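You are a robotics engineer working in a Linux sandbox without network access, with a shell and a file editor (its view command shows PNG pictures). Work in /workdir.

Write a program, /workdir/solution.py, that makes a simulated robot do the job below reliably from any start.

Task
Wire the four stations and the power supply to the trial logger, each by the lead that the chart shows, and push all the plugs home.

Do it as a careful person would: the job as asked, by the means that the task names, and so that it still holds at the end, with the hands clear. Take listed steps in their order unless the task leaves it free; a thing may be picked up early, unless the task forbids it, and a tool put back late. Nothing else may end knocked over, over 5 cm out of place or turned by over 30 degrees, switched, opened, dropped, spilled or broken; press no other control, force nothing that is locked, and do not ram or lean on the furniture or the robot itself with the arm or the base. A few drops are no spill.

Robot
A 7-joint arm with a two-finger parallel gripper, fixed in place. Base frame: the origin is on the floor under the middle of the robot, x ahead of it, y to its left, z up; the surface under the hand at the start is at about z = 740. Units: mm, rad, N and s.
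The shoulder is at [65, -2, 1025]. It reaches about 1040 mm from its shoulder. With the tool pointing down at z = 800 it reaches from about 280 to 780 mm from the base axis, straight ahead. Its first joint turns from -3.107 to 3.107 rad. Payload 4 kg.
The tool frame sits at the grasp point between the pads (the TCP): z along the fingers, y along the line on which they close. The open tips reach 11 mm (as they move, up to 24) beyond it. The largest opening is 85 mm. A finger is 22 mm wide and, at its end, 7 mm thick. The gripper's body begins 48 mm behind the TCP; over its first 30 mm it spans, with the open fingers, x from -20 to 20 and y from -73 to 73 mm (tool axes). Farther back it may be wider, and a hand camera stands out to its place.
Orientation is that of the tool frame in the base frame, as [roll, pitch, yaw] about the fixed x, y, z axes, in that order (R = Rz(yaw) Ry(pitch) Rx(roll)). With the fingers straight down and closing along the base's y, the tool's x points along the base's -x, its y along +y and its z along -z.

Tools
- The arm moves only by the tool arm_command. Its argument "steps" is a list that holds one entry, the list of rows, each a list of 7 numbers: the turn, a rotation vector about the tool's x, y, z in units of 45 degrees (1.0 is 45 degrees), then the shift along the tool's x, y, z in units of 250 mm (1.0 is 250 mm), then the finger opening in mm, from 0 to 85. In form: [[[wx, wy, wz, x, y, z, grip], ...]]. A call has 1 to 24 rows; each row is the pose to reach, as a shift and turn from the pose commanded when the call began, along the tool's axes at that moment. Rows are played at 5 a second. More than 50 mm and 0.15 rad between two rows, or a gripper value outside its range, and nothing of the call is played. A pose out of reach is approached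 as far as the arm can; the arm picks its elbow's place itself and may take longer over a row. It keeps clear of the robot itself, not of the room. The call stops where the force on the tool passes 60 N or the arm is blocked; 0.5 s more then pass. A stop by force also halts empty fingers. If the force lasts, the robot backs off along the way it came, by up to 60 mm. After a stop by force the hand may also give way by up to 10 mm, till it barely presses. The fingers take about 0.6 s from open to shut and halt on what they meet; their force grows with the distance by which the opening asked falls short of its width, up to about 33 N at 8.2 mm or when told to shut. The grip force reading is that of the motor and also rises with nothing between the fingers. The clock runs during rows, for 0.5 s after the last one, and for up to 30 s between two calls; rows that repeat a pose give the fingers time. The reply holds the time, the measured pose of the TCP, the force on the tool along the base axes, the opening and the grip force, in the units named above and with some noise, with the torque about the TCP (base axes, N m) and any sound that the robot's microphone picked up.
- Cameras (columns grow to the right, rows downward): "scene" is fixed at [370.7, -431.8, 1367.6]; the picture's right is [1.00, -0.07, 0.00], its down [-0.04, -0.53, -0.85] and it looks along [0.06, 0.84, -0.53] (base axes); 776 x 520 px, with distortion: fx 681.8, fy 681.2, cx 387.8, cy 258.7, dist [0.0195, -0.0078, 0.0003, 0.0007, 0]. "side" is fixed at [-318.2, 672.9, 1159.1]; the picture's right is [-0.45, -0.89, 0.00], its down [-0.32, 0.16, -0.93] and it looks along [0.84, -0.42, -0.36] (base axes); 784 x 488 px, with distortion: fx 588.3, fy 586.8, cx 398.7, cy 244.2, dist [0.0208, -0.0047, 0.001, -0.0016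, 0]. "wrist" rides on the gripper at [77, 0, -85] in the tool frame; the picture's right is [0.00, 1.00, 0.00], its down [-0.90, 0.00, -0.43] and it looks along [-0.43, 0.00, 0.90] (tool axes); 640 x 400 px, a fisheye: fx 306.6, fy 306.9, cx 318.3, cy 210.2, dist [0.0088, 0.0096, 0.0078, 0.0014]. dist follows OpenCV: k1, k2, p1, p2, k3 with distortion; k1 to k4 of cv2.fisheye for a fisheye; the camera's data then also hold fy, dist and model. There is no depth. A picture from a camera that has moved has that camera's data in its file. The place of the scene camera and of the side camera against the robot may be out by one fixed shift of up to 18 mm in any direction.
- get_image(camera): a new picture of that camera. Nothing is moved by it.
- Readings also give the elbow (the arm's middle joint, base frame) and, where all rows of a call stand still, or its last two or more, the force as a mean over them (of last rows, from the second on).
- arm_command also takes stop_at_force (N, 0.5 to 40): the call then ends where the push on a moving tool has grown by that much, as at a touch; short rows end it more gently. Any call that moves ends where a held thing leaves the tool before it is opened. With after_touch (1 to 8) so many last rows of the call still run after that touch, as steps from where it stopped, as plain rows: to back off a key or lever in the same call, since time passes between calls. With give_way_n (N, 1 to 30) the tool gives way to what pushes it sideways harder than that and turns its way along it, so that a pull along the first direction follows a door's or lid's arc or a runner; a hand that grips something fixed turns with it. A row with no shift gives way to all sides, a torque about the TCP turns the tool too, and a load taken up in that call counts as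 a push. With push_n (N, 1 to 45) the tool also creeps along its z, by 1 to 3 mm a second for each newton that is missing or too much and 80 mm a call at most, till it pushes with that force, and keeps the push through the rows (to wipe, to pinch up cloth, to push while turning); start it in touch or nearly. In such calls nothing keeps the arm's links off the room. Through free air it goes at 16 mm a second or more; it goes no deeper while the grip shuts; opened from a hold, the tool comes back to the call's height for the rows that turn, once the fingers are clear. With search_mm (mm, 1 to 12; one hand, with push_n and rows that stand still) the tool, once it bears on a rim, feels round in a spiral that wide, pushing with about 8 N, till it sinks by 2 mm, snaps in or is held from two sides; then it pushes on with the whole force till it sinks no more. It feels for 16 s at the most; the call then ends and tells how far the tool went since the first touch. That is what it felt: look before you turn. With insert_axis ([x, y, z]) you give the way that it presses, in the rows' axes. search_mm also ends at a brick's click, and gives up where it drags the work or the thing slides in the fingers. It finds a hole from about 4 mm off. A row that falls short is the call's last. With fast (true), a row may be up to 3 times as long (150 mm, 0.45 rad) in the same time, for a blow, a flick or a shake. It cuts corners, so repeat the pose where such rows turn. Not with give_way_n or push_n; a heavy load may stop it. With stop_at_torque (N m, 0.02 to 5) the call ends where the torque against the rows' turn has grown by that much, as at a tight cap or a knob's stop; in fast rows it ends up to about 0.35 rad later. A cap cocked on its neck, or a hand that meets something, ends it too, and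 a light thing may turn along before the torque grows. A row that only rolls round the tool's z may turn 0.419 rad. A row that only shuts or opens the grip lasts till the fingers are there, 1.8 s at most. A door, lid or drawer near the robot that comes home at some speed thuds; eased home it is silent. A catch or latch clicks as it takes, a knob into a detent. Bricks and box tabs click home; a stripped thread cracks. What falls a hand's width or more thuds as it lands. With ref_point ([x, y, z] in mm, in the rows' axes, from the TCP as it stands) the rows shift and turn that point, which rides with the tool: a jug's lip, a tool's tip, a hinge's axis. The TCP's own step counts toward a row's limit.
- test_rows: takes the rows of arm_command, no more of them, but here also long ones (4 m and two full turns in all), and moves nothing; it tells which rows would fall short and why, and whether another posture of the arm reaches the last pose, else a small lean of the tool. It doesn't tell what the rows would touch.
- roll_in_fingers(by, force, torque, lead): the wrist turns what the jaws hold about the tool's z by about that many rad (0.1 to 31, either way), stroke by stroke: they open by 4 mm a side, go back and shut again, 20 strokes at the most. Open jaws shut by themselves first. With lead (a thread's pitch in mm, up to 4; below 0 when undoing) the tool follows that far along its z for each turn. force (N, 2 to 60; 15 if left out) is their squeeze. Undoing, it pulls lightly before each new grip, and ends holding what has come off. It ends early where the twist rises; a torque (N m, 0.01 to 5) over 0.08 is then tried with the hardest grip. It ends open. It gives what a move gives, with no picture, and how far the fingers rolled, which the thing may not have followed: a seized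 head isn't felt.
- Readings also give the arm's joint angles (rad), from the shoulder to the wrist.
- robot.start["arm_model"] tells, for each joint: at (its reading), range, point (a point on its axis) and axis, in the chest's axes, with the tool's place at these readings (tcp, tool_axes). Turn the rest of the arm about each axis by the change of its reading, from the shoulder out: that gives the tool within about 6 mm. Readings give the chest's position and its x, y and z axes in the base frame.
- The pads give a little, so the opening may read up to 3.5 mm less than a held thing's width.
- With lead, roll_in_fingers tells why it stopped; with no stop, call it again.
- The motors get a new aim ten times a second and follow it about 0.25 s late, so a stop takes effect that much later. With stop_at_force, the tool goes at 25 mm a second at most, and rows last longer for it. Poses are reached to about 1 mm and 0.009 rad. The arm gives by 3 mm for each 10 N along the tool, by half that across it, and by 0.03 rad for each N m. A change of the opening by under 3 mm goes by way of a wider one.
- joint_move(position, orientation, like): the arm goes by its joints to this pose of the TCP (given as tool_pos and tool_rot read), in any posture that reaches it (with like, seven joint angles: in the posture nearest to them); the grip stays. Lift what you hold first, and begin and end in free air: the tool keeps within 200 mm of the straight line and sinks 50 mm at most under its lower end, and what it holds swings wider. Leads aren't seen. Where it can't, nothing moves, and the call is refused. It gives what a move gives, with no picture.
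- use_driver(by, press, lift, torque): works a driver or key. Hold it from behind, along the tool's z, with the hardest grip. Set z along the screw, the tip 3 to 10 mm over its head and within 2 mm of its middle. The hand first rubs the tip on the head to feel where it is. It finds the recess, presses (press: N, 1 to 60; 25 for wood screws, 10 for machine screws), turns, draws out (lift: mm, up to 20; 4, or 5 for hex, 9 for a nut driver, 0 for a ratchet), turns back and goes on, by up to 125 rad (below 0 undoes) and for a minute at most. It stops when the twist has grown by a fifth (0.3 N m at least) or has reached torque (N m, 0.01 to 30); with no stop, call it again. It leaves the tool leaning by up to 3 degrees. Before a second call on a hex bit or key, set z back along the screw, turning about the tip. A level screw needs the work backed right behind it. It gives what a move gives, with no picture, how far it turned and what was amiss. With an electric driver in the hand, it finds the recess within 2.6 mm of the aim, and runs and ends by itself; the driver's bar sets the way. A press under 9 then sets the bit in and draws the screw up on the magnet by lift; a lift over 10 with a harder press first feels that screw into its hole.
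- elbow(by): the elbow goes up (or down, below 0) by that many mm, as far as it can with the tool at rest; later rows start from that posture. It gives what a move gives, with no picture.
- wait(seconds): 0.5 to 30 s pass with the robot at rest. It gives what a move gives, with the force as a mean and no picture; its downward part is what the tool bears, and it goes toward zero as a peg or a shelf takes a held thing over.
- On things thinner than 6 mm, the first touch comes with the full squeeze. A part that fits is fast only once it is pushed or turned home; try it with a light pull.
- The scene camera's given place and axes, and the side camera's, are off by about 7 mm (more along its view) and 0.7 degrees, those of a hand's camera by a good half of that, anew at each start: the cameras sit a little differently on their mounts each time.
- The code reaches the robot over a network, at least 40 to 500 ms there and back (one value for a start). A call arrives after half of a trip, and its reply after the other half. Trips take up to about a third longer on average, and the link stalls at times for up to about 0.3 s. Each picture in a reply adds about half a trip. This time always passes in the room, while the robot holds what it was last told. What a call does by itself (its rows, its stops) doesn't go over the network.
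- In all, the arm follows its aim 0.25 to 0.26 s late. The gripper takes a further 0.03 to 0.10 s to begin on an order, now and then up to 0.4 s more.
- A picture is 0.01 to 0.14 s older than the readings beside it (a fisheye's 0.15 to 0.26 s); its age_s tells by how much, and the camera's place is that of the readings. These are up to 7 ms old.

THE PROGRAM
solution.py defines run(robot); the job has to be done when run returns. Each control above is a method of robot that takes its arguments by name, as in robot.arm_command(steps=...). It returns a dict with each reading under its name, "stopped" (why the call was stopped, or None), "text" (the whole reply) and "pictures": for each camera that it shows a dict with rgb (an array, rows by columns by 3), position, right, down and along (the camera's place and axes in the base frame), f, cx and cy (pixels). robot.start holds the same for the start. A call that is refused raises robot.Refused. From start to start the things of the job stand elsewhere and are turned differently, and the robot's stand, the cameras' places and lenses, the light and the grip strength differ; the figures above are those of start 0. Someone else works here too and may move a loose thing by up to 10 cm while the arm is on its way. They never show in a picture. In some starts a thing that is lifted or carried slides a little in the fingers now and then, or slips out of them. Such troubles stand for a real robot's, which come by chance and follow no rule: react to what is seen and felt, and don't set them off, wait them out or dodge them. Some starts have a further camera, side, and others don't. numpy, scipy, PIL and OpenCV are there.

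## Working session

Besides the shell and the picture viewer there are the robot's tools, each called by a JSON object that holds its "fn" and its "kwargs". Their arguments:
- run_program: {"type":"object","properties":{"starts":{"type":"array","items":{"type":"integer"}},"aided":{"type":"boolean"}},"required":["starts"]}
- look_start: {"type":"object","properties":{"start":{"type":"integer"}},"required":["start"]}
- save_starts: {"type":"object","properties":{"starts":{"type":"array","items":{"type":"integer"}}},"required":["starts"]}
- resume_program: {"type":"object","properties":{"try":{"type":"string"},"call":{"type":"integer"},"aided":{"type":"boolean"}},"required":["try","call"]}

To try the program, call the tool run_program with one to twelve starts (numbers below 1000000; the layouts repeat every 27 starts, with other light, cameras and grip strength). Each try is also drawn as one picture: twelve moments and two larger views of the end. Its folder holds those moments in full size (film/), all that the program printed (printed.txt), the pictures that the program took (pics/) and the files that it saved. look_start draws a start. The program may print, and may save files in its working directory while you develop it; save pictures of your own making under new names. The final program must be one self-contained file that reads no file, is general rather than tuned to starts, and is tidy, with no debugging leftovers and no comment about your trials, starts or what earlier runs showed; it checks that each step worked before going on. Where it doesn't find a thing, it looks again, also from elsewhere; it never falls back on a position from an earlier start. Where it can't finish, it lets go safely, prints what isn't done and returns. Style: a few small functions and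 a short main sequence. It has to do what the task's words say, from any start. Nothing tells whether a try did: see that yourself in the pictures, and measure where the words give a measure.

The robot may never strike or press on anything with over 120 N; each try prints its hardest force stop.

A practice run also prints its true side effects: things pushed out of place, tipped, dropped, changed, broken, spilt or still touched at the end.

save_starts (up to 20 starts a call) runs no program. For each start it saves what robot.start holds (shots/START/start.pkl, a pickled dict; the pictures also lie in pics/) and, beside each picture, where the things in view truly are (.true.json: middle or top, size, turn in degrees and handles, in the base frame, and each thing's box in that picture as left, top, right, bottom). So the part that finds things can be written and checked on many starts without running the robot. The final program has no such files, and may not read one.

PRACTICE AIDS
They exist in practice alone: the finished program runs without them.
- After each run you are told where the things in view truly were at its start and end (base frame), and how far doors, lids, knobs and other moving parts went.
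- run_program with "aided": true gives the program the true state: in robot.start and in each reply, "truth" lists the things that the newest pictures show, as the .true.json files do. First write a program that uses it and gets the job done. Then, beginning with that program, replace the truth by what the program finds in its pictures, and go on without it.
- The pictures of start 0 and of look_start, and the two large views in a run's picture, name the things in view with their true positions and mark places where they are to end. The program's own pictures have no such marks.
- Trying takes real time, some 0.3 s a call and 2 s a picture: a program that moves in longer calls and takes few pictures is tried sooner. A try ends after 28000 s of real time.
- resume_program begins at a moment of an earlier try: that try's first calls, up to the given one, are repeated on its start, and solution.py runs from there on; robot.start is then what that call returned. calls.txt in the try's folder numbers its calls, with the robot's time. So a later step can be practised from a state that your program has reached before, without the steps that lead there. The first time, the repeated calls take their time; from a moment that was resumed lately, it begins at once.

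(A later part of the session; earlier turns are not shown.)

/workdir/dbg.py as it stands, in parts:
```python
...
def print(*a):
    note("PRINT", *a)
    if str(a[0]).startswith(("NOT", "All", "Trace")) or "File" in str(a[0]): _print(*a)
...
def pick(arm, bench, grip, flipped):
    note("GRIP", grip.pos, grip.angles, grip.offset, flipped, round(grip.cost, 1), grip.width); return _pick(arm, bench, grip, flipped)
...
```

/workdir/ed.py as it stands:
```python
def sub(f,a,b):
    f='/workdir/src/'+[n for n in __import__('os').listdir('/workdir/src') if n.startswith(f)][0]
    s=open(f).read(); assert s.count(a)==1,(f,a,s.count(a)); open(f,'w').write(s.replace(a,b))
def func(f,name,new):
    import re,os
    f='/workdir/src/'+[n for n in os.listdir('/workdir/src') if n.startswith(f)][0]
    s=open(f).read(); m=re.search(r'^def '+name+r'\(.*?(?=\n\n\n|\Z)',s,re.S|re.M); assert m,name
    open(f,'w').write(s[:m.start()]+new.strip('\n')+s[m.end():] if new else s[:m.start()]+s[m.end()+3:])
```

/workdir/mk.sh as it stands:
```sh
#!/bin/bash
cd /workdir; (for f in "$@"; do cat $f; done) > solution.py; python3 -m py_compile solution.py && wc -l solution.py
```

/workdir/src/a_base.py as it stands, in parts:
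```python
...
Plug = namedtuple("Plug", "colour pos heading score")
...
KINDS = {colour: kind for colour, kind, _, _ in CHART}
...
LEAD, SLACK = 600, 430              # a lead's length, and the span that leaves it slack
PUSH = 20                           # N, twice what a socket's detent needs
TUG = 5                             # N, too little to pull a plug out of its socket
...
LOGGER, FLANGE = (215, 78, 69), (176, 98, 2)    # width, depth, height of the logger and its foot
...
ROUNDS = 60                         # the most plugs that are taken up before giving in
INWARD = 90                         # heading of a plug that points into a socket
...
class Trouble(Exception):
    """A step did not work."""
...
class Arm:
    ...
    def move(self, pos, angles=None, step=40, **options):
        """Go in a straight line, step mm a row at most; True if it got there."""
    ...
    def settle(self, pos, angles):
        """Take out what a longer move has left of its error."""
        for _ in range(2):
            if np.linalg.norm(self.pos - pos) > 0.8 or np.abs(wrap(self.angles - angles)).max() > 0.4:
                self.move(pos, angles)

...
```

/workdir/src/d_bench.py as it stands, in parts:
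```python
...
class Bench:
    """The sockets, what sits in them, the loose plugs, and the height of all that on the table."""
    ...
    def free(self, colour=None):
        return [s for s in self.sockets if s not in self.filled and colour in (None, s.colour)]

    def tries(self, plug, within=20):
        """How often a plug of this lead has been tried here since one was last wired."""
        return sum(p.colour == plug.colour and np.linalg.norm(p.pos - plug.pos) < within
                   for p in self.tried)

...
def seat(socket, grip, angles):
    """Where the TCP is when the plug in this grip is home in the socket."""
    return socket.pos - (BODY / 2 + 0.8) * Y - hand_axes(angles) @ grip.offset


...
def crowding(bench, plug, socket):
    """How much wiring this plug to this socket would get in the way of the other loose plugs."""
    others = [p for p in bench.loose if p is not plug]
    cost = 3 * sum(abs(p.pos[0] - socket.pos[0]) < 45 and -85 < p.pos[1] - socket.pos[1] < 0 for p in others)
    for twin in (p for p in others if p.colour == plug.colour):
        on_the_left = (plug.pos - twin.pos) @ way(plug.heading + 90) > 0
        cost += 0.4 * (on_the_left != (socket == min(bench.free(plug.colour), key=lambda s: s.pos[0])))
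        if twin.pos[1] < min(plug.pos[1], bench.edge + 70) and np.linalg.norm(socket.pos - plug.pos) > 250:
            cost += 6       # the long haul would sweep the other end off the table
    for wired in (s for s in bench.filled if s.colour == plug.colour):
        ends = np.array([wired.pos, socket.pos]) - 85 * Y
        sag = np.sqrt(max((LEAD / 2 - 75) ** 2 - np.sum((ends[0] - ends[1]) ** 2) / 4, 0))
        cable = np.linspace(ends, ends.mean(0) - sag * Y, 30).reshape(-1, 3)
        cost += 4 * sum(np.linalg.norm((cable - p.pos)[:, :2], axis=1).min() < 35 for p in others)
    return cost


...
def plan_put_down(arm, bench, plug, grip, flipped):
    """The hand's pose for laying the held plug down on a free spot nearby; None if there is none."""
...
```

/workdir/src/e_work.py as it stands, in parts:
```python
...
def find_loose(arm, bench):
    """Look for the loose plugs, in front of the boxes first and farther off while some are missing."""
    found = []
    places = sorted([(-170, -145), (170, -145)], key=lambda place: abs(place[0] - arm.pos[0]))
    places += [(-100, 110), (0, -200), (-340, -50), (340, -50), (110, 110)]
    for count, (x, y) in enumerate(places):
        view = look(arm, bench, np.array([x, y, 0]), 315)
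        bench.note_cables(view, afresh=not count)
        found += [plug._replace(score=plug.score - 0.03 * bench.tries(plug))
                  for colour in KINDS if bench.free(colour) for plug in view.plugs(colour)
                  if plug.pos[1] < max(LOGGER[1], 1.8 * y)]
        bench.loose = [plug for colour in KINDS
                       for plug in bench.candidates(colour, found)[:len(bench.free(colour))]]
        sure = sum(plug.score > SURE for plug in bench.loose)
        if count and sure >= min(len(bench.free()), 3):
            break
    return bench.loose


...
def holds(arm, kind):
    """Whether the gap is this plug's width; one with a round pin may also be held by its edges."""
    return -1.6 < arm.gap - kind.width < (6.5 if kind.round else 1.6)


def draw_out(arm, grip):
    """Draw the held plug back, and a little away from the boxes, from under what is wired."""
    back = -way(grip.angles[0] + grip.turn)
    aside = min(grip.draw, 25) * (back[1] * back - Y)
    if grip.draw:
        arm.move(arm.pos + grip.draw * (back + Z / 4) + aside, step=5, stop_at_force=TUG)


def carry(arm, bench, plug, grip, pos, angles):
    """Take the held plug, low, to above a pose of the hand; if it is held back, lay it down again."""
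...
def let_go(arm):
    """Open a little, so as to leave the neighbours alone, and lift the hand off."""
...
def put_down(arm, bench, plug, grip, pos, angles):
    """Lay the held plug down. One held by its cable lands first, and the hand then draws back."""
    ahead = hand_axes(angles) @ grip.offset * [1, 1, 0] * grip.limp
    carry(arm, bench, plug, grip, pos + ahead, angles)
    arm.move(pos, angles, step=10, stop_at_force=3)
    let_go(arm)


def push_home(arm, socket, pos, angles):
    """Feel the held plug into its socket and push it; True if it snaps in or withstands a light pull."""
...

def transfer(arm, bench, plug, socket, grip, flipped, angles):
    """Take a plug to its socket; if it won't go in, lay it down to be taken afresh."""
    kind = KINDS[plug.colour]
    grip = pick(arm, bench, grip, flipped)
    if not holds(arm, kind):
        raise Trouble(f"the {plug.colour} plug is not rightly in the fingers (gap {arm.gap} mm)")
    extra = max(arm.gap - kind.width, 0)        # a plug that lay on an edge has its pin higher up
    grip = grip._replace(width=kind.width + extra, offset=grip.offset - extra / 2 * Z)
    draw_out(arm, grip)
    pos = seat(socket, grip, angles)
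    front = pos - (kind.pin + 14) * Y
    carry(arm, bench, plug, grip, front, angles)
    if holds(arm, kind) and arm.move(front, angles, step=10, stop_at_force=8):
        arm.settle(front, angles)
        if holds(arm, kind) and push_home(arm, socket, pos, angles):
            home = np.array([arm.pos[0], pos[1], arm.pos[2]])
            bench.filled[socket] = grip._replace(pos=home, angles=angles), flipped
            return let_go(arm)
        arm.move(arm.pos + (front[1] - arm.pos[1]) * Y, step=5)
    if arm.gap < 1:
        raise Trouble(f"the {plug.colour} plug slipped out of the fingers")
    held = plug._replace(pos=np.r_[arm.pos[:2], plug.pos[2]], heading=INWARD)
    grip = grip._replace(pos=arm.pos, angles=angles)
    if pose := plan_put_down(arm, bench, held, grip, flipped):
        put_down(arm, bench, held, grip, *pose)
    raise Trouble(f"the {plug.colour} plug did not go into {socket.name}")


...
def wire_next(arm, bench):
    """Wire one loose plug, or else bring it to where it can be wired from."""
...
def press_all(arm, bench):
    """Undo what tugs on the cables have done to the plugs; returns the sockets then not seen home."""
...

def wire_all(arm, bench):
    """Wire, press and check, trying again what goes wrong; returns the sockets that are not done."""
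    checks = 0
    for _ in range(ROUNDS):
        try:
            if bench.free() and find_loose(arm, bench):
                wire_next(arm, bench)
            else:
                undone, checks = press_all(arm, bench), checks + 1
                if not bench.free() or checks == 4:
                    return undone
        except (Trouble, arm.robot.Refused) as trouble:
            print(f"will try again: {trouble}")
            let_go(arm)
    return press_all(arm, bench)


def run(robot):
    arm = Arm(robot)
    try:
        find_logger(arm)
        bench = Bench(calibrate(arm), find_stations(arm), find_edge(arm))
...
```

View /workdir/view/a.png

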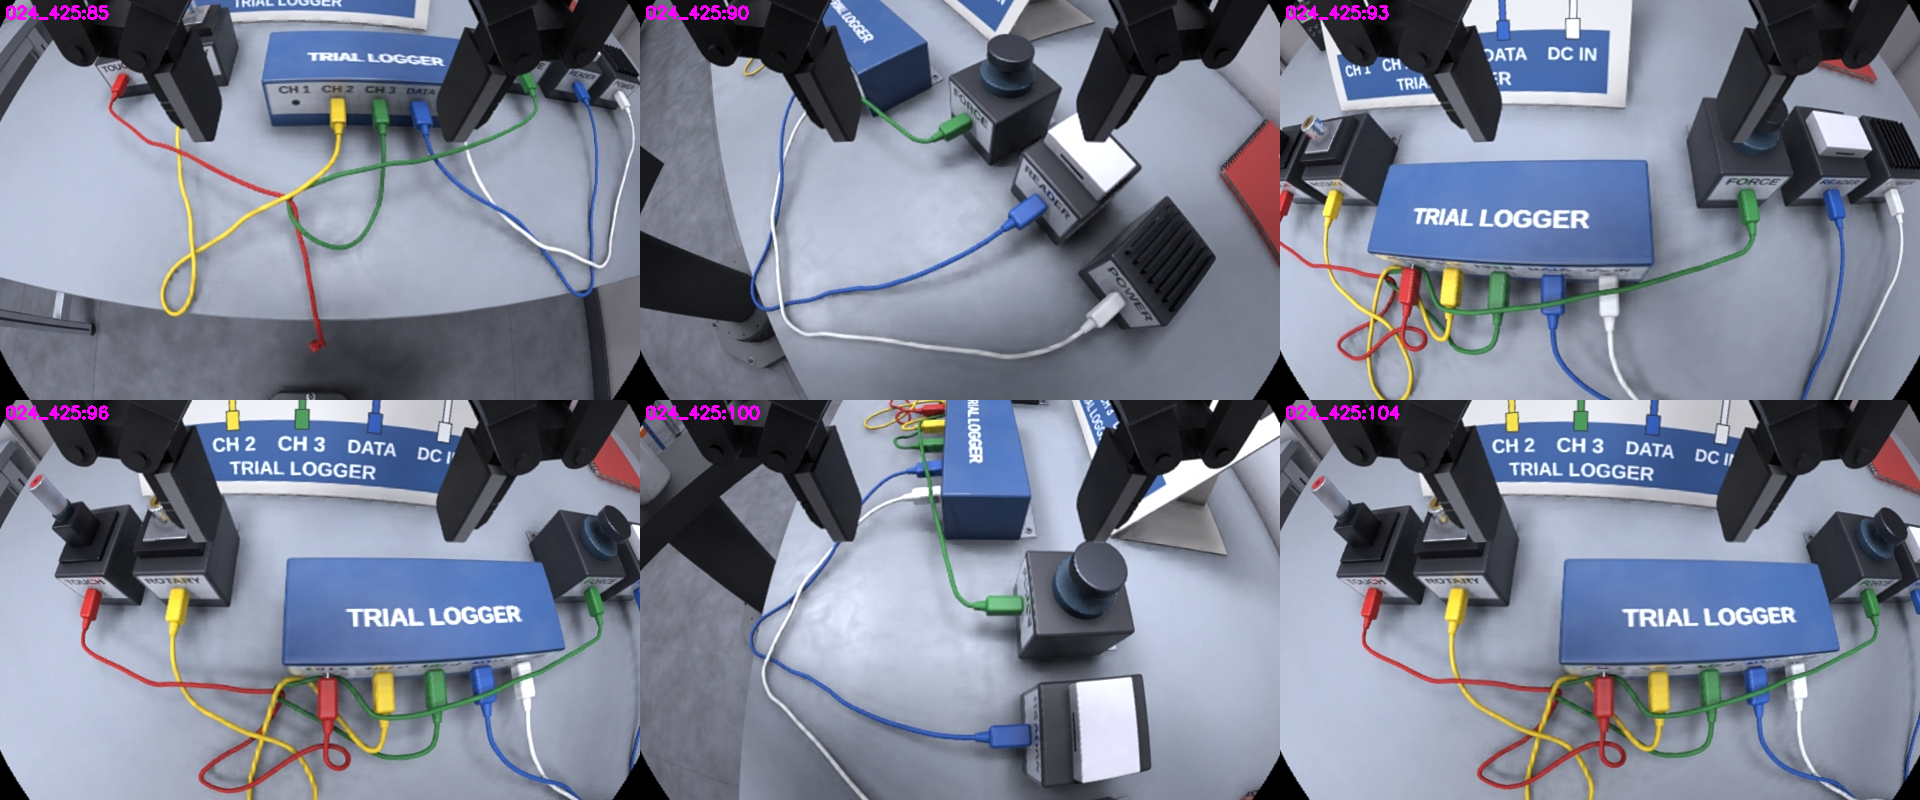

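```bash
cd /workdir && cp -r src src_v4 && python3 - <<'E'
from ed import *
sub('d','''        if twin.pos[1] < min(plug.pos[1], bench.edge + 70) and np.linalg.norm(socket.pos - plug.pos) > 250:
            cost += 6       # the long haul would sweep the other end off the table
''','''        sweep = 70 if np.linalg.norm(socket.pos - plug.pos) > 250 else 38
        cost += 6 * (twin.pos[1] < min(plug.pos[1], bench.edge + sweep))    # it would go off the table
''')
sub('e','''                  if plug.pos[1] < max(LOGGER[1], 1.8 * y)]
''','''                  if plug.pos[1] < max(LOGGER[1], 1.8 * y)
                  and (plug.pos[1] > bench.edge or not bench.tries(plug, 40))]
''')
func('e','transfer','''
def plug_in(arm, bench, plug, socket, grip, flipped, angles):
    """Take the held plug to its socket; if it won't go in, lay it down to be taken afresh."""
    kind, pos = KINDS[plug.colour], seat(socket, grip, angles)
    front = pos - (kind.pin + 14) * Y
    carry(arm, bench, plug, grip, front, angles)
    if holds(arm, kind) and arm.move(front, angles, step=10, stop_at_force=8):
        arm.settle(front, angles)
        if holds(arm, kind) and push_home(arm, socket, pos, angles):
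            home = np.array([arm.pos[0], pos[1], arm.pos[2]])
            bench.filled[socket] = grip._replace(pos=home, angles=angles), flipped
            return let_go(arm)
        arm.move(arm.pos + (front[1] - arm.pos[1]) * Y, step=5)
    if arm.gap < 1:
        raise Trouble(f"the {plug.colour} plug slipped out of the fingers")
    held = plug._replace(pos=np.r_[arm.pos[:2], plug.pos[2]], heading=INWARD)
    grip = grip._replace(pos=arm.pos, angles=angles)
    if pose := plan_put_down(arm, bench, held, grip, flipped):
        put_down(arm, bench, held, grip, *pose)
    raise Trouble(f"the {plug.colour} plug did not go into {socket.name}")


def transfer(arm, bench, plug, socket, grip, flipped, angles):
    """Pick a plug up and wire it."""
    kind = KINDS[plug.colour]
    grip = pick(arm, bench, grip, flipped)
    if not holds(arm, kind):
        raise Trouble(f"the {plug.colour} plug is not rightly in the fingers (gap {arm.gap} mm)")
    extra = max(arm.gap - kind.width, 0)        # a plug that lay on an edge has its pin higher up
    grip = grip._replace(width=kind.width + extra, offset=grip.offset - extra / 2 * Z)
    draw_out(arm, grip)
    plug_in(arm, bench, plug, socket, grip, flipped, angles)


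def haul_in(arm, bench, socket):
    """Unplug a lead whose other end is lost, lift it until that end hangs free, and plug it in again."""
    kind, (grip, flipped) = KINDS[socket.colour], bench.filled[socket]
    x, y, _ = bench.free(socket.colour)[0].pos
    pick(arm, bench, grip, flipped)
    del bench.filled[socket]
    arm.move(arm.pos - (kind.pin + 14) * Y, step=3, stop_at_force=PUSH)
    arm.move(np.array([np.clip(x, -220, 220), y - 90, LEAD + 70]), (INWARD, 55, 0), stop_at_force=TUG)
    plug = Plug(socket.colour, np.r_[socket.pos[:2], kind.height / 2], INWARD, 1)
    plug_in(arm, bench, plug, socket, grip, flipped, grip.angles)
''')
func('e','wire_all','''
def wire_all(arm, bench):
    """Wire, press and check, trying again what goes wrong; returns the sockets that are not done."""
    searches = 0
    for _ in range(ROUNDS):
        try:
            if not bench.free():
                undone = press_all(arm, bench)
                if not bench.free():
                    return undone
            elif find_loose(arm, bench):
                wire_next(arm, bench)
            elif (searches := searches + 1) > 4:
                break
            elif halves := [socket for socket in bench.filled if bench.free(socket.colour)]:
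                haul_in(arm, bench, halves[searches % len(halves)])
        except (Trouble, arm.robot.Refused) as trouble:
            print(f"will try again: {trouble}")
            let_go(arm)
    return press_all(arm, bench)
''')
E
cat > x7.py <<'E'

# experiments: layout 9/19/4 -> green alone, inner plug first; others -> red before green, without blue and white
_fs = find_stations
_init = Bench.__init__
_crowd = crowding
def init(b, *a):
    _init(b, *a); b.sockets = [s for s in b.sockets if s.colour in ("red", "green", "yellow")]
Bench.__init__ = init
ORDER = ["white", "blue", "red", "green", "yellow"]
E
./mk.sh src/*.py dbg.py x7.py
```

```text
1243 solution.py
```

{"fn": "run_program", "kwargs": {"starts": [20,47,11,38]}}

```text
start 20: the program ran to its end; ended at 755 s after 275 calls; force stops 0; side effects: none; picture: runs/025_start20/film.png
truly, at the start (base frame, mm): red lead middle [296.0, 458.0, 744.0]; red plug middle [419.0, 365.0, 747.0], turned -118.0 degrees; red plug middle [444.0, 391.0, 747.0], turned -119.0 degrees; yellow lead middle [312.0, 602.0, 742.0]; yellow plug middle [409.0, 476.0, 747.0], turned -136.0 degrees; yellow plug middle [435.0, 501.0, 747.0], turned -136.0 degrees; green lead middle [324.0, 460.0, 745.0]; green plug middle [357.0, 311.0, 747.0], turned -154.0 degrees; green plug middle [404.0, 317.0, 747.0], turned -145.0 degrees; blue lead middle [671.0, 84.0, 742.0]; blue plug middle [540.0, 155.0, 746.0], turned 54.0 degrees; blue plug middle [561.0, 184.0, 746.0], turned 54.0 degrees; white lead middle [716.0, 142.0, 742.0]; white plug middle [617.0, 253.0, 747.0], turned 35.0 degrees; white plug middle [647.0, 273.0, 747.0], turned 35.0 degrees
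truly, at the end (base frame, mm): red lead middle [345.0, 420.0, 759.0]; red plug middle [456.0, 428.0, 780.0], turned -45.0 degrees; red plug middle [344.0, 634.0, 780.0], turned -45.0 degrees; yellow lead middle [327.0, 399.0, 754.0]; yellow plug middle [484.0, 399.0, 780.0], turned -45.0 degrees; yellow plug middle [415.0, 564.0, 780.0], turned -45.0 degrees; green lead middle [493.0, 254.0, 756.0]; green plug middle [701.0, 277.0, 780.0], turned -45.0 degrees; green plug middle [512.0, 371.0, 780.0], turned -45.0 degrees; blue lead middle [671.0, 84.0, 742.0]; blue plug middle [540.0, 155.0, 746.0], turned 54.0 degrees; blue plug middle [561.0, 184.0, 746.0], turned 54.0 degrees; white lead middle [716.0, 142.0, 742.0]; white plug middle [617.0, 253.0, 747.0], turned 35.0 degrees; white plug middle [647.0, 273.0, 747.0], turned 35.0 degrees; wiring chart middle [657.0, 657.0, 873.0], turned -50.0 degrees
All ten plugs are home.

start 47: the program ran to its end; ended at 590 s after 236 calls; force stops 0; side effects: none; picture: runs/025_start47/film.png
truly, at the start (base frame, mm): red lead middle [296.0, 458.0, 744.0]; red plug middle [419.0, 365.0, 747.0], turned -118.0 degrees; red plug middle [444.0, 391.0, 747.0], turned -119.0 degrees; yellow lead middle [312.0, 602.0, 742.0]; yellow plug middle [409.0, 476.0, 747.0], turned -136.0 degrees; yellow plug middle [435.0, 501.0, 747.0], turned -136.0 degrees; green lead middle [324.0, 460.0, 745.0]; green plug middle [357.0, 311.0, 747.0], turned -154.0 degrees; green plug middle [404.0, 317.0, 747.0], turned -145.0 degrees; blue lead middle [671.0, 84.0, 742.0]; blue plug middle [540.0, 155.0, 746.0], turned 54.0 degrees; blue plug middle [561.0, 184.0, 746.0], turned 54.0 degrees; white lead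 middle [716.0, 142.0, 742.0]; white plug middle [617.0, 253.0, 747.0], turned 35.0 degrees; white plug middle [647.0, 273.0, 747.0], turned 35.0 degrees
truly, at the end (base frame, mm): red lead middle [334.0, 416.0, 762.0]; red plug middle [456.0, 428.0, 780.0], turned -45.0 degrees; red plug middle [344.0, 634.0, 780.0], turned -46.0 degrees; yellow lead middle [328.0, 397.0, 756.0]; yellow plug middle [484.0, 400.0, 780.0], turned -45.0 degrees; yellow plug middle [415.0, 563.0, 780.0], turned -45.0 degrees; green lead middle [491.0, 262.0, 758.0]; green plug middle [701.0, 277.0, 780.0], turned -45.0 degrees; green plug middle [513.0, 371.0, 780.0], turned -45.0 degrees; blue lead middle [671.0, 84.0, 742.0]; blue plug middle [540.0, 155.0, 746.0], turned 54.0 degrees; blue plug middle [561.0, 184.0, 746.0], turned 54.0 degrees; white lead middle [716.0, 142.0, 742.0]; white plug middle [617.0, 253.0, 747.0], turned 35.0 degrees; white plug middle [647.0, 273.0, 747.0], turned 35.0 degrees; wiring chart middle [657.0, 657.0, 873.0], turned -50.0 degrees
All ten plugs are home.

start 11: the program ran to its end; ended at 783 s after 327 calls; force stops 0; side effects: none; picture: runs/025_start11/film.png
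truly, at the start (base frame, mm): red lead middle [303.0, 349.0, 752.0]; red plug middle [414.0, 238.0, 747.0], turned -153.0 degrees; red plug middle [443.0, 270.0, 747.0], turned -145.0 degrees; yellow lead middle [222.0, 510.0, 742.0]; yellow plug middle [340.0, 404.0, 747.0], turned -125.0 degrees; yellow plug middle [361.0, 433.0, 747.0], turned -125.0 degrees; green lead middle [247.0, 340.0, 743.0]; green plug middle [333.0, 205.0, 747.0], turned -138.0 degrees; green plug middle [358.0, 229.0, 747.0], turned -135.0 degrees; blue lead middle [635.0, 6.0, 743.0]; blue plug middle [492.0, 45.0, 746.0], turned 68.0 degrees; blue plug middle [505.0, 74.0, 746.0], turned 62.0 degrees; white lead middle [671.0, 44.0, 743.0]; white plug middle [540.0, 110.0, 747.0], turned 58.0 degrees; white plug middle [556.0, 142.0, 747.0], turned 54.0 degrees; wiring chart middle [656.0, 529.0, 873.0], turned -55.0 degrees
truly, at the end (base frame, mm): red lead middle [327.0, 353.0, 763.0]; red plug middle [309.0, 528.0, 780.0], turned -148.0 degrees; red plug middle [421.0, 322.0, 780.0], turned -45.0 degrees; yellow lead middle [289.0, 301.0, 757.0]; yellow plug middle [449.0, 293.0, 780.0], turned -45.0 degrees; yellow plug middle [380.0, 457.0, 780.0], turned -45.0 degrees; green lead middle [466.0, 222.0, 762.0]; green plug middle [666.0, 171.0, 780.0], turned -45.0 degrees; green plug middle [477.0, 265.0, 780.0], turned 136.0 degrees; blue lead middle [635.0, 6.0, 743.0]; blue plug middle [492.0, 45.0, 746.0], turned 68.0 degrees; blue plug middle [505.0, 74.0, 746.0], turned 62.0 degrees; white lead middle [671.0, 44.0, 743.0]; white plug middle [540.0, 110.0, 747.0], turned 58.0 degrees; white plug middle [556.0, 142.0, 747.0], turned 54.0 degrees; wiring chart middle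 [656.0, 529.0, 873.0], turned -55.0 degrees
All ten plugs are home.

start 38: the program ran to its end; ended at 719 s after 296 calls; force stops 0; side effects: none; picture: runs/025_start38/film.png
truly, at the start (base frame, mm): red lead middle [303.0, 349.0, 752.0]; red plug middle [414.0, 238.0, 747.0], turned -153.0 degrees; red plug middle [443.0, 270.0, 747.0], turned -145.0 degrees; yellow lead middle [222.0, 510.0, 742.0]; yellow plug middle [340.0, 404.0, 747.0], turned -125.0 degrees; yellow plug middle [361.0, 433.0, 747.0], turned -125.0 degrees; green lead middle [247.0, 340.0, 743.0]; green plug middle [333.0, 205.0, 747.0], turned -138.0 degrees; green plug middle [358.0, 229.0, 747.0], turned -135.0 degrees; blue lead middle [635.0, 6.0, 743.0]; blue plug middle [492.0, 45.0, 746.0], turned 68.0 degrees; blue plug middle [505.0, 74.0, 746.0], turned 62.0 degrees; white lead middle [671.0, 44.0, 743.0]; white plug middle [540.0, 110.0, 747.0], turned 58.0 degrees; white plug middle [556.0, 142.0, 747.0], turned 54.0 degrees
truly, at the end (base frame, mm): red lead middle [323.0, 352.0, 764.0]; red plug middle [309.0, 528.0, 780.0], turned 153.0 degrees; red plug middle [421.0, 322.0, 780.0], turned -45.0 degrees; yellow lead middle [288.0, 301.0, 759.0]; yellow plug middle [449.0, 293.0, 780.0], turned -45.0 degrees; yellow plug middle [380.0, 458.0, 780.0], turned -45.0 degrees; green lead middle [462.0, 209.0, 761.0]; green plug middle [666.0, 171.0, 780.0], turned -45.0 degrees; green plug middle [477.0, 265.0, 780.0], turned 135.0 degrees; blue lead middle [635.0, 6.0, 743.0]; blue plug middle [492.0, 45.0, 746.0], turned 68.0 degrees; blue plug middle [505.0, 74.0, 746.0], turned 62.0 degrees; white lead middle [671.0, 44.0, 743.0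]; white plug middle [540.0, 110.0, 747.0], turned 58.0 degrees; white plug middle [556.0, 142.0, 747.0], turned 54.0 degrees; wiring chart middle [656.0, 529.0, 873.0], turned -55.0 degrees
All ten plugs are home.
```

```bash
cd /workdir && python3 sm.py runs/025_start20 runs/025_start47 runs/025_start11 runs/025_start38 | cut -c1-200; echo; python3 sm.py runs/023_start362 runs/024_start398 runs/021_start335 2>/dev/null| cut -c1-200
```

```text
== 025_start20 rT[15,-7] rl gF[15,-7] 
   250s gl #23(-20,-10,0,0.87) G2,0 L109 => green lead is caught on something 
   298s gl #27(-98,-36,44,0.69) G2,0 L43 => green brought into the open gl yl[15,-7] yR[15,7] 
    => All tens are home. 754s
== 025_start47 rT[15,-7] rl[15,7] gF[15,-7] 
   207s gl #23(-40,-9,6,0.76) G2,0 L85 => green lead is caught on something gl[8,0] yl[15,-7] yR[15,7] 
    => All tens are home. 589s
== 025_start11 rT rl[15,-7] gF[8,0] 
   222s gl #26(-68,-8,15,0.5) G2,0 L55 => green brought into the open 
   284s gl #30(-15,-103,14,0.7) G15,-7 => green did not go into CH 3 gl[15,-7] yl[15,7] 
   430s yR #39(-155,58,-4,0.89) G15,0 => yellow brought into the open 
   493s yR #43(-148,76,29,0.8) G2,0 L91 => yellow brought into the open yR[15,7] OUT FORCE -6.13509 #48 OUT CH 1 12.888554 #49 OUT CH 1 12.894655 #54 
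    => All tens are home. 782s
== 025_start38 rT rl[22,-7] gF[15,-7] 
   220s gl #26(-68,-8,15,0.5) G2,0 L55 => green brought into the open gl yl[15,7] 
   372s yR #36(-154,59,3,0.83) G15,7 => yellow brought into the open 
   431s yR #40(-153,67,22,0.85) G2,0 L91 => yellow brought into the open yR[15,7] 
    => All tens are home. 718s

== 023_start362 wP[15,-7] bR[15,-7] wl[15,-7] 
   234s bl #23(181,-145,176,0.66) G2,0 L55 => blue brought into the open bl[15,-7] gF[15,-7] 
   410s rl #33(84,-198,-31,0.47) G10,0 L49 => red brought into the open gl[15,13] 
   526s rT #40(-87,-49,150,0.9) G2,0 L91 => red brought into the open rT[15,7] rl[2,-19] yl 
   726s yR #53(-154,59,-7,0.86) G15,0 => yellow brought into the open yR[8,-13] 
    => All tens are home. 1096s
== 024_start398 wP[15,7] wl[8,0] bR[15,-7] 
   217s bl #22(174,-139,-24,0.59) G15,0 => fingers did not get down beside the lead 
   250s bl #25(174,-139,-26,0.55) G15,-7 => fingers did not get down beside the lead gF[15,-7] 
   365s bl #32(171,-137,170,0.58) G15,0 => fingers did not get down beside the lead gl[15,7] 
   488s bl #38(174,-138,-180,0.73) G2,0 L73 => blue brought into the open bl[15,-7] 
   630s rT #45(-44,-42,122,0.65) G8,-19 => red brought into the open rT[15,-7] rl[15,-7] yl[15,-7] yR[15,13] 
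    => All tens are home. 1138s
== 021_start335 
```

View /workdir/runs/025_start11/film.png

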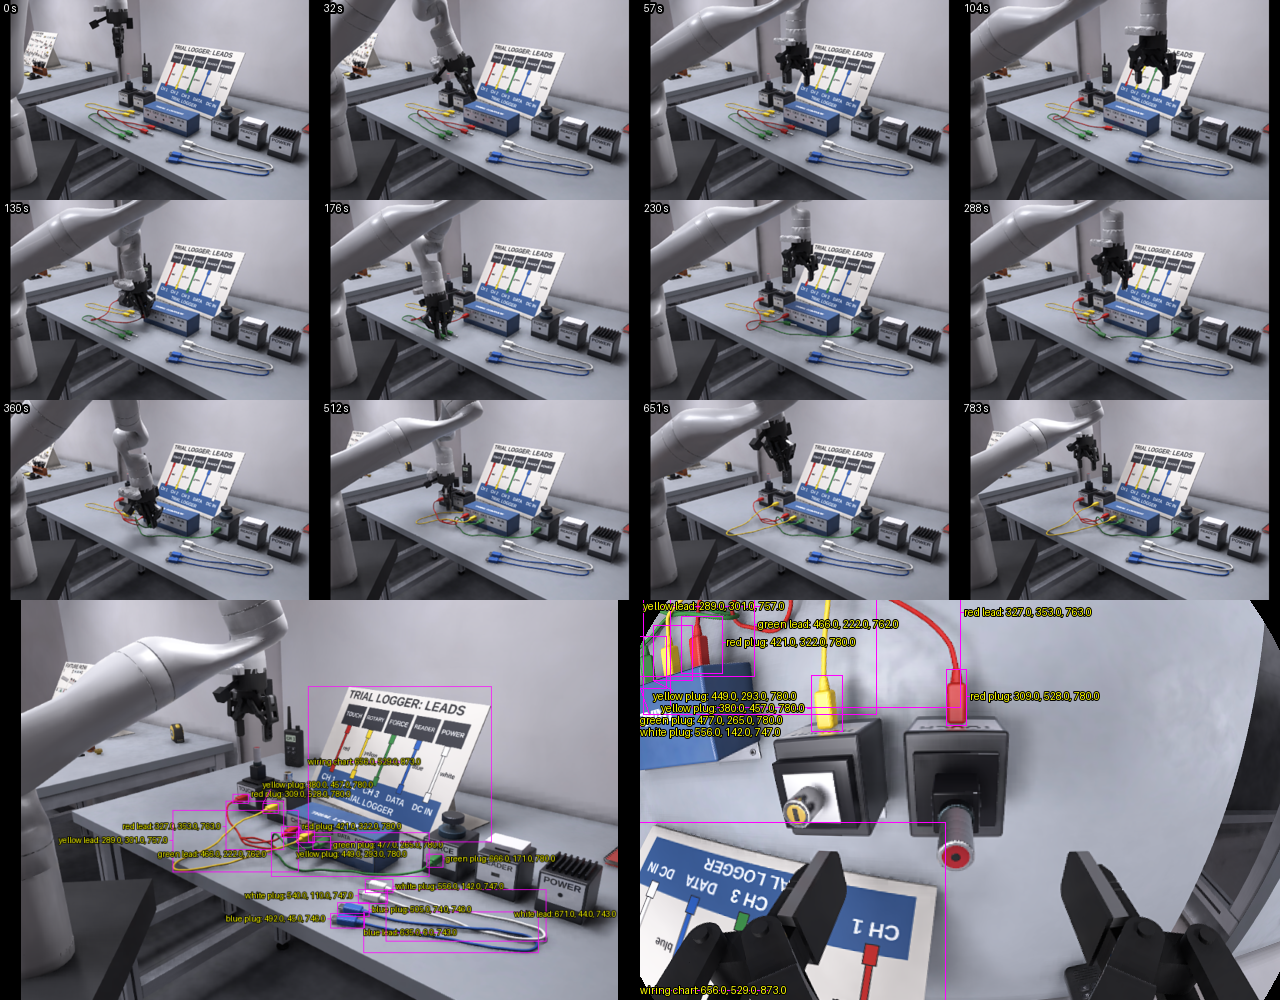

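```bash
cd /workdir && cat > x7.py <<'E'

# experiment: green and red alone, inner green plug first
_init = Bench.__init__
_crowd = crowding
def init(b, *a):
    _init(b, *a); b.sockets = [s for s in b.sockets if s.colour in ("green",)]
Bench.__init__ = init
def crowding(bench, plug, socket):
    want = "CH 3" if bench.loose[0].pos[0] > -110 else "FORCE"
    return _crowd(bench, plug, socket) + (len(bench.filled) == 0) * (-plug.pos[1] + 30 * (socket.name != want))
E
./mk.sh src/*.py dbg.py x7.py
```

```text
1244 solution.py
```

{"fn": "run_program", "kwargs": {"starts": [9,19,22,2]}}

```text
start 9: the program ran to its end; ended at 358 s after 150 calls; force stops 0; side effects: none; picture: runs/026_start9/film.png
truly, at the start (base frame, mm): red lead middle [367.0, 379.0, 742.0]; red plug middle [462.0, 255.0, 747.0], turned -144.0 degrees; red plug middle [491.0, 277.0, 747.0], turned -144.0 degrees; yellow lead middle [327.0, 500.0, 742.0]; yellow plug middle [429.0, 378.0, 747.0], turned -133.0 degrees; yellow plug middle [454.0, 405.0, 747.0], turned -133.0 degrees; green lead middle [270.0, 328.0, 742.0]; green plug middle [373.0, 206.0, 747.0], turned -134.0 degrees; green plug middle [398.0, 232.0, 747.0], turned -134.0 degrees; blue lead middle [643.0, 28.0, 742.0]; blue plug middle [509.0, 92.0, 746.0], turned 57.0 degrees; blue plug middle [528.0, 122.0, 746.0], turned 57.0 degrees; white lead middle [748.0, 38.0, 742.0]; white plug middle [650.0, 150.0, 747.0], turned 34.0 degrees; white plug middle [680.0, 170.0, 747.0], turned 34.0 degrees
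truly, at the end (base frame, mm): red lead middle [367.0, 379.0, 742.0]; red plug middle [462.0, 255.0, 747.0], turned -144.0 degrees; red plug middle [491.0, 277.0, 747.0], turned -144.0 degrees; yellow lead middle [327.0, 500.0, 742.0]; yellow plug middle [429.0, 378.0, 747.0], turned -133.0 degrees; yellow plug middle [454.0, 405.0, 747.0], turned -133.0 degrees; green lead middle [546.0, 106.0, 758.0]; green plug middle [737.0, 171.0, 780.0], turned -45.0 degrees; green plug middle [548.0, 265.0, 780.0], turned -45.0 degrees; blue lead middle [645.0, 30.0, 742.0]; blue plug middle [510.0, 93.0, 746.0], turned 63.0 degrees; blue plug middle [528.0, 122.0, 746.0], turned 59.0 degrees; white lead middle [748.0, 38.0, 742.0]; white plug middle [650.0, 150.0, 747.0], turned 35.0 degrees; white plug middle [680.0, 170.0, 747.0], turned 34.0 degrees; wiring chart middle [769.0, 543.0, 873.0], turned -51.0 degrees
All ten plugs are home.

start 19: the program ran to its end; ended at 395 s after 148 calls; force stops 0; side effects: none; picture: runs/026_start19/film.png
truly, at the start (base frame, mm): red lead middle [276.0, 544.0, 742.0]; red plug middle [370.0, 415.0, 747.0], turned -138.0 degrees; red plug middle [396.0, 440.0, 747.0], turned -138.0 degrees; yellow lead middle [390.0, 479.0, 744.0]; yellow plug middle [462.0, 342.0, 747.0], turned -115.0 degrees; yellow plug middle [477.0, 375.0, 747.0], turned -115.0 degrees; green lead middle [196.0, 475.0, 742.0]; green plug middle [310.0, 363.0, 747.0], turned -128.0 degrees; green plug middle [332.0, 391.0, 747.0], turned -128.0 degrees; blue lead middle [625.0, 105.0, 744.0]; blue plug middle [489.0, 179.0, 746.0], turned 57.0 degrees; blue plug middle [519.0, 197.0, 747.0], turned 61.0 degrees; white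 lead middle [590.0, 97.0, 743.0]; white plug middle [554.0, 240.0, 747.0], turned 13.0 degrees; white plug middle [591.0, 246.0, 747.0], turned 13.0 degrees
truly, at the end (base frame, mm): red lead middle [272.0, 540.0, 742.0]; red plug middle [370.0, 415.0, 747.0], turned -138.0 degrees; red plug middle [384.0, 429.0, 747.0], turned -133.0 degrees; yellow lead middle [388.0, 478.0, 745.0]; yellow plug middle [459.0, 343.0, 747.0], turned -111.0 degrees; yellow plug middle [477.0, 375.0, 747.0], turned -115.0 degrees; green lead middle [534.0, 214.0, 761.0]; green plug middle [513.0, 371.0, 780.0], turned -45.0 degrees; green plug middle [702.0, 277.0, 780.0], turned -45.0 degrees; blue lead middle [625.0, 105.0, 744.0]; blue plug middle [490.0, 179.0, 746.0], turned 57.0 degrees; blue plug middle [522.0, 202.0, 747.0], turned 54.0 degrees; white lead middle [592.0, 97.0, 743.0]; white plug middle [554.0, 240.0, 747.0], turned 12.0 degrees; white plug middle [590.0, 246.0, 747.0], turned 12.0 degrees; wiring chart middle [785.0, 602.0, 873.0], turned -28.0 degrees
All ten plugs are home.

start 22: the program ran to its end; ended at 590 s after 240 calls; force stops 0; side effects: none; picture: runs/026_start22/film.png
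truly, at the start (base frame, mm): red lead middle [301.0, 507.0, 742.0]; red plug middle [398.0, 381.0, 747.0], turned -136.0 degrees; red plug middle [423.0, 406.0, 747.0], turned -136.0 degrees; yellow lead middle [313.0, 605.0, 742.0]; yellow plug middle [403.0, 474.0, 747.0], turned -139.0 degrees; yellow plug middle [430.0, 498.0, 747.0], turned -139.0 degrees; green lead middle [200.0, 444.0, 742.0]; green plug middle [321.0, 341.0, 747.0], turned -124.0 degrees; green plug middle [341.0, 371.0, 747.0], turned -124.0 degrees; blue lead middle [540.0, 58.0, 728.0]; blue plug middle [483.0, 194.0, 746.0], turned 15.0 degrees; blue plug middle [518.0, 203.0, 746.0], turned 15.0 degrees; white lead middle [648.0, 185.0, 742.0]; white plug middle [525.0, 269.0, 747.0], turned 49.0 degrees; white plug middle [549.0, 296.0, 747.0], turned 49.0 degrees
truly, at the end (base frame, mm): red lead middle [301.0, 507.0, 742.0]; red plug middle [398.0, 381.0, 747.0], turned -136.0 degrees; red plug middle [423.0, 406.0, 747.0], turned -136.0 degrees; yellow lead middle [313.0, 605.0, 742.0]; yellow plug middle [403.0, 474.0, 747.0], turned -139.0 degrees; yellow plug middle [430.0, 498.0, 747.0], turned -139.0 degrees; green lead middle [531.0, 211.0, 773.0]; green plug middle [513.0, 371.0, 780.0], turned 94.0 degrees; green plug middle [702.0, 277.0, 780.0], turned -44.0 degrees; blue lead middle [539.0, 59.0, 727.0]; blue plug middle [483.0, 194.0, 746.0], turned 15.0 degrees; blue plug middle [518.0, 202.0, 746.0], turned 12.0 degrees; white lead middle [648.0, 185.0, 742.0]; white plug middle [525.0, 269.0, 747.0], turned 49.0 degrees; white plug middle [549.0, 296.0, 747.0], turned 49.0 degrees; wiring chart middle [711.0, 641.0, 873.0], turned -35.0 degrees
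All ten plugs are home.

start 2: the program ran to its end; ended at 176 s after 85 calls; force stops 0; side effects: none; picture: runs/026_start2/film.png
truly, at the start (base frame, mm): red lead middle [368.0, 348.0, 742.0]; red plug middle [480.0, 236.0, 747.0], turned -129.0 degrees; red plug middle [502.0, 264.0, 747.0], turned -129.0 degrees; yellow lead middle [307.0, 492.0, 742.0]; yellow plug middle [419.0, 380.0, 747.0], turned -129.0 degrees; yellow plug middle [442.0, 408.0, 747.0], turned -129.0 degrees; green lead middle [282.0, 292.0, 742.0]; green plug middle [404.0, 189.0, 747.0], turned -124.0 degrees; green plug middle [424.0, 219.0, 747.0], turned -124.0 degrees; blue lead middle [642.0, -14.0, 742.0]; blue plug middle [519.0, 69.0, 746.0], turned 49.0 degrees; blue plug middle [543.0, 96.0, 746.0], turned 49.0 degrees; white lead middle [700.0, 75.0, 742.0]; white plug middle [567.0, 141.0, 747.0], turned 57.0 degrees; white plug middle [587.0, 171.0, 747.0], turned 57.0 degrees
truly, at the end (base frame, mm): red lead middle [368.0, 348.0, 742.0]; red plug middle [480.0, 236.0, 747.0], turned -129.0 degrees; red plug middle [502.0, 264.0, 747.0], turned -129.0 degrees; yellow lead middle [307.0, 492.0, 742.0]; yellow plug middle [419.0, 380.0, 747.0], turned -129.0 degrees; yellow plug middle [442.0, 408.0, 747.0], turned -129.0 degrees; green lead middle [554.0, 102.0, 757.0]; green plug middle [737.0, 171.0, 780.0], turned -45.0 degrees; green plug middle [548.0, 265.0, 780.0], turned -45.0 degrees; blue lead middle [642.0, -14.0, 742.0]; blue plug middle [519.0, 69.0, 746.0], turned 49.0 degrees; blue plug middle [543.0, 96.0, 746.0], turned 49.0 degrees; white lead middle [700.0, 75.0, 742.0]; white plug middle [567.0, 141.0, 747.0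], turned 57.0 degrees; white plug middle [587.0, 171.0, 747.0], turned 57.0 degrees; wiring chart middle [747.0, 521.0, 873.0], turned -49.0 degrees
All ten plugs are home.
```

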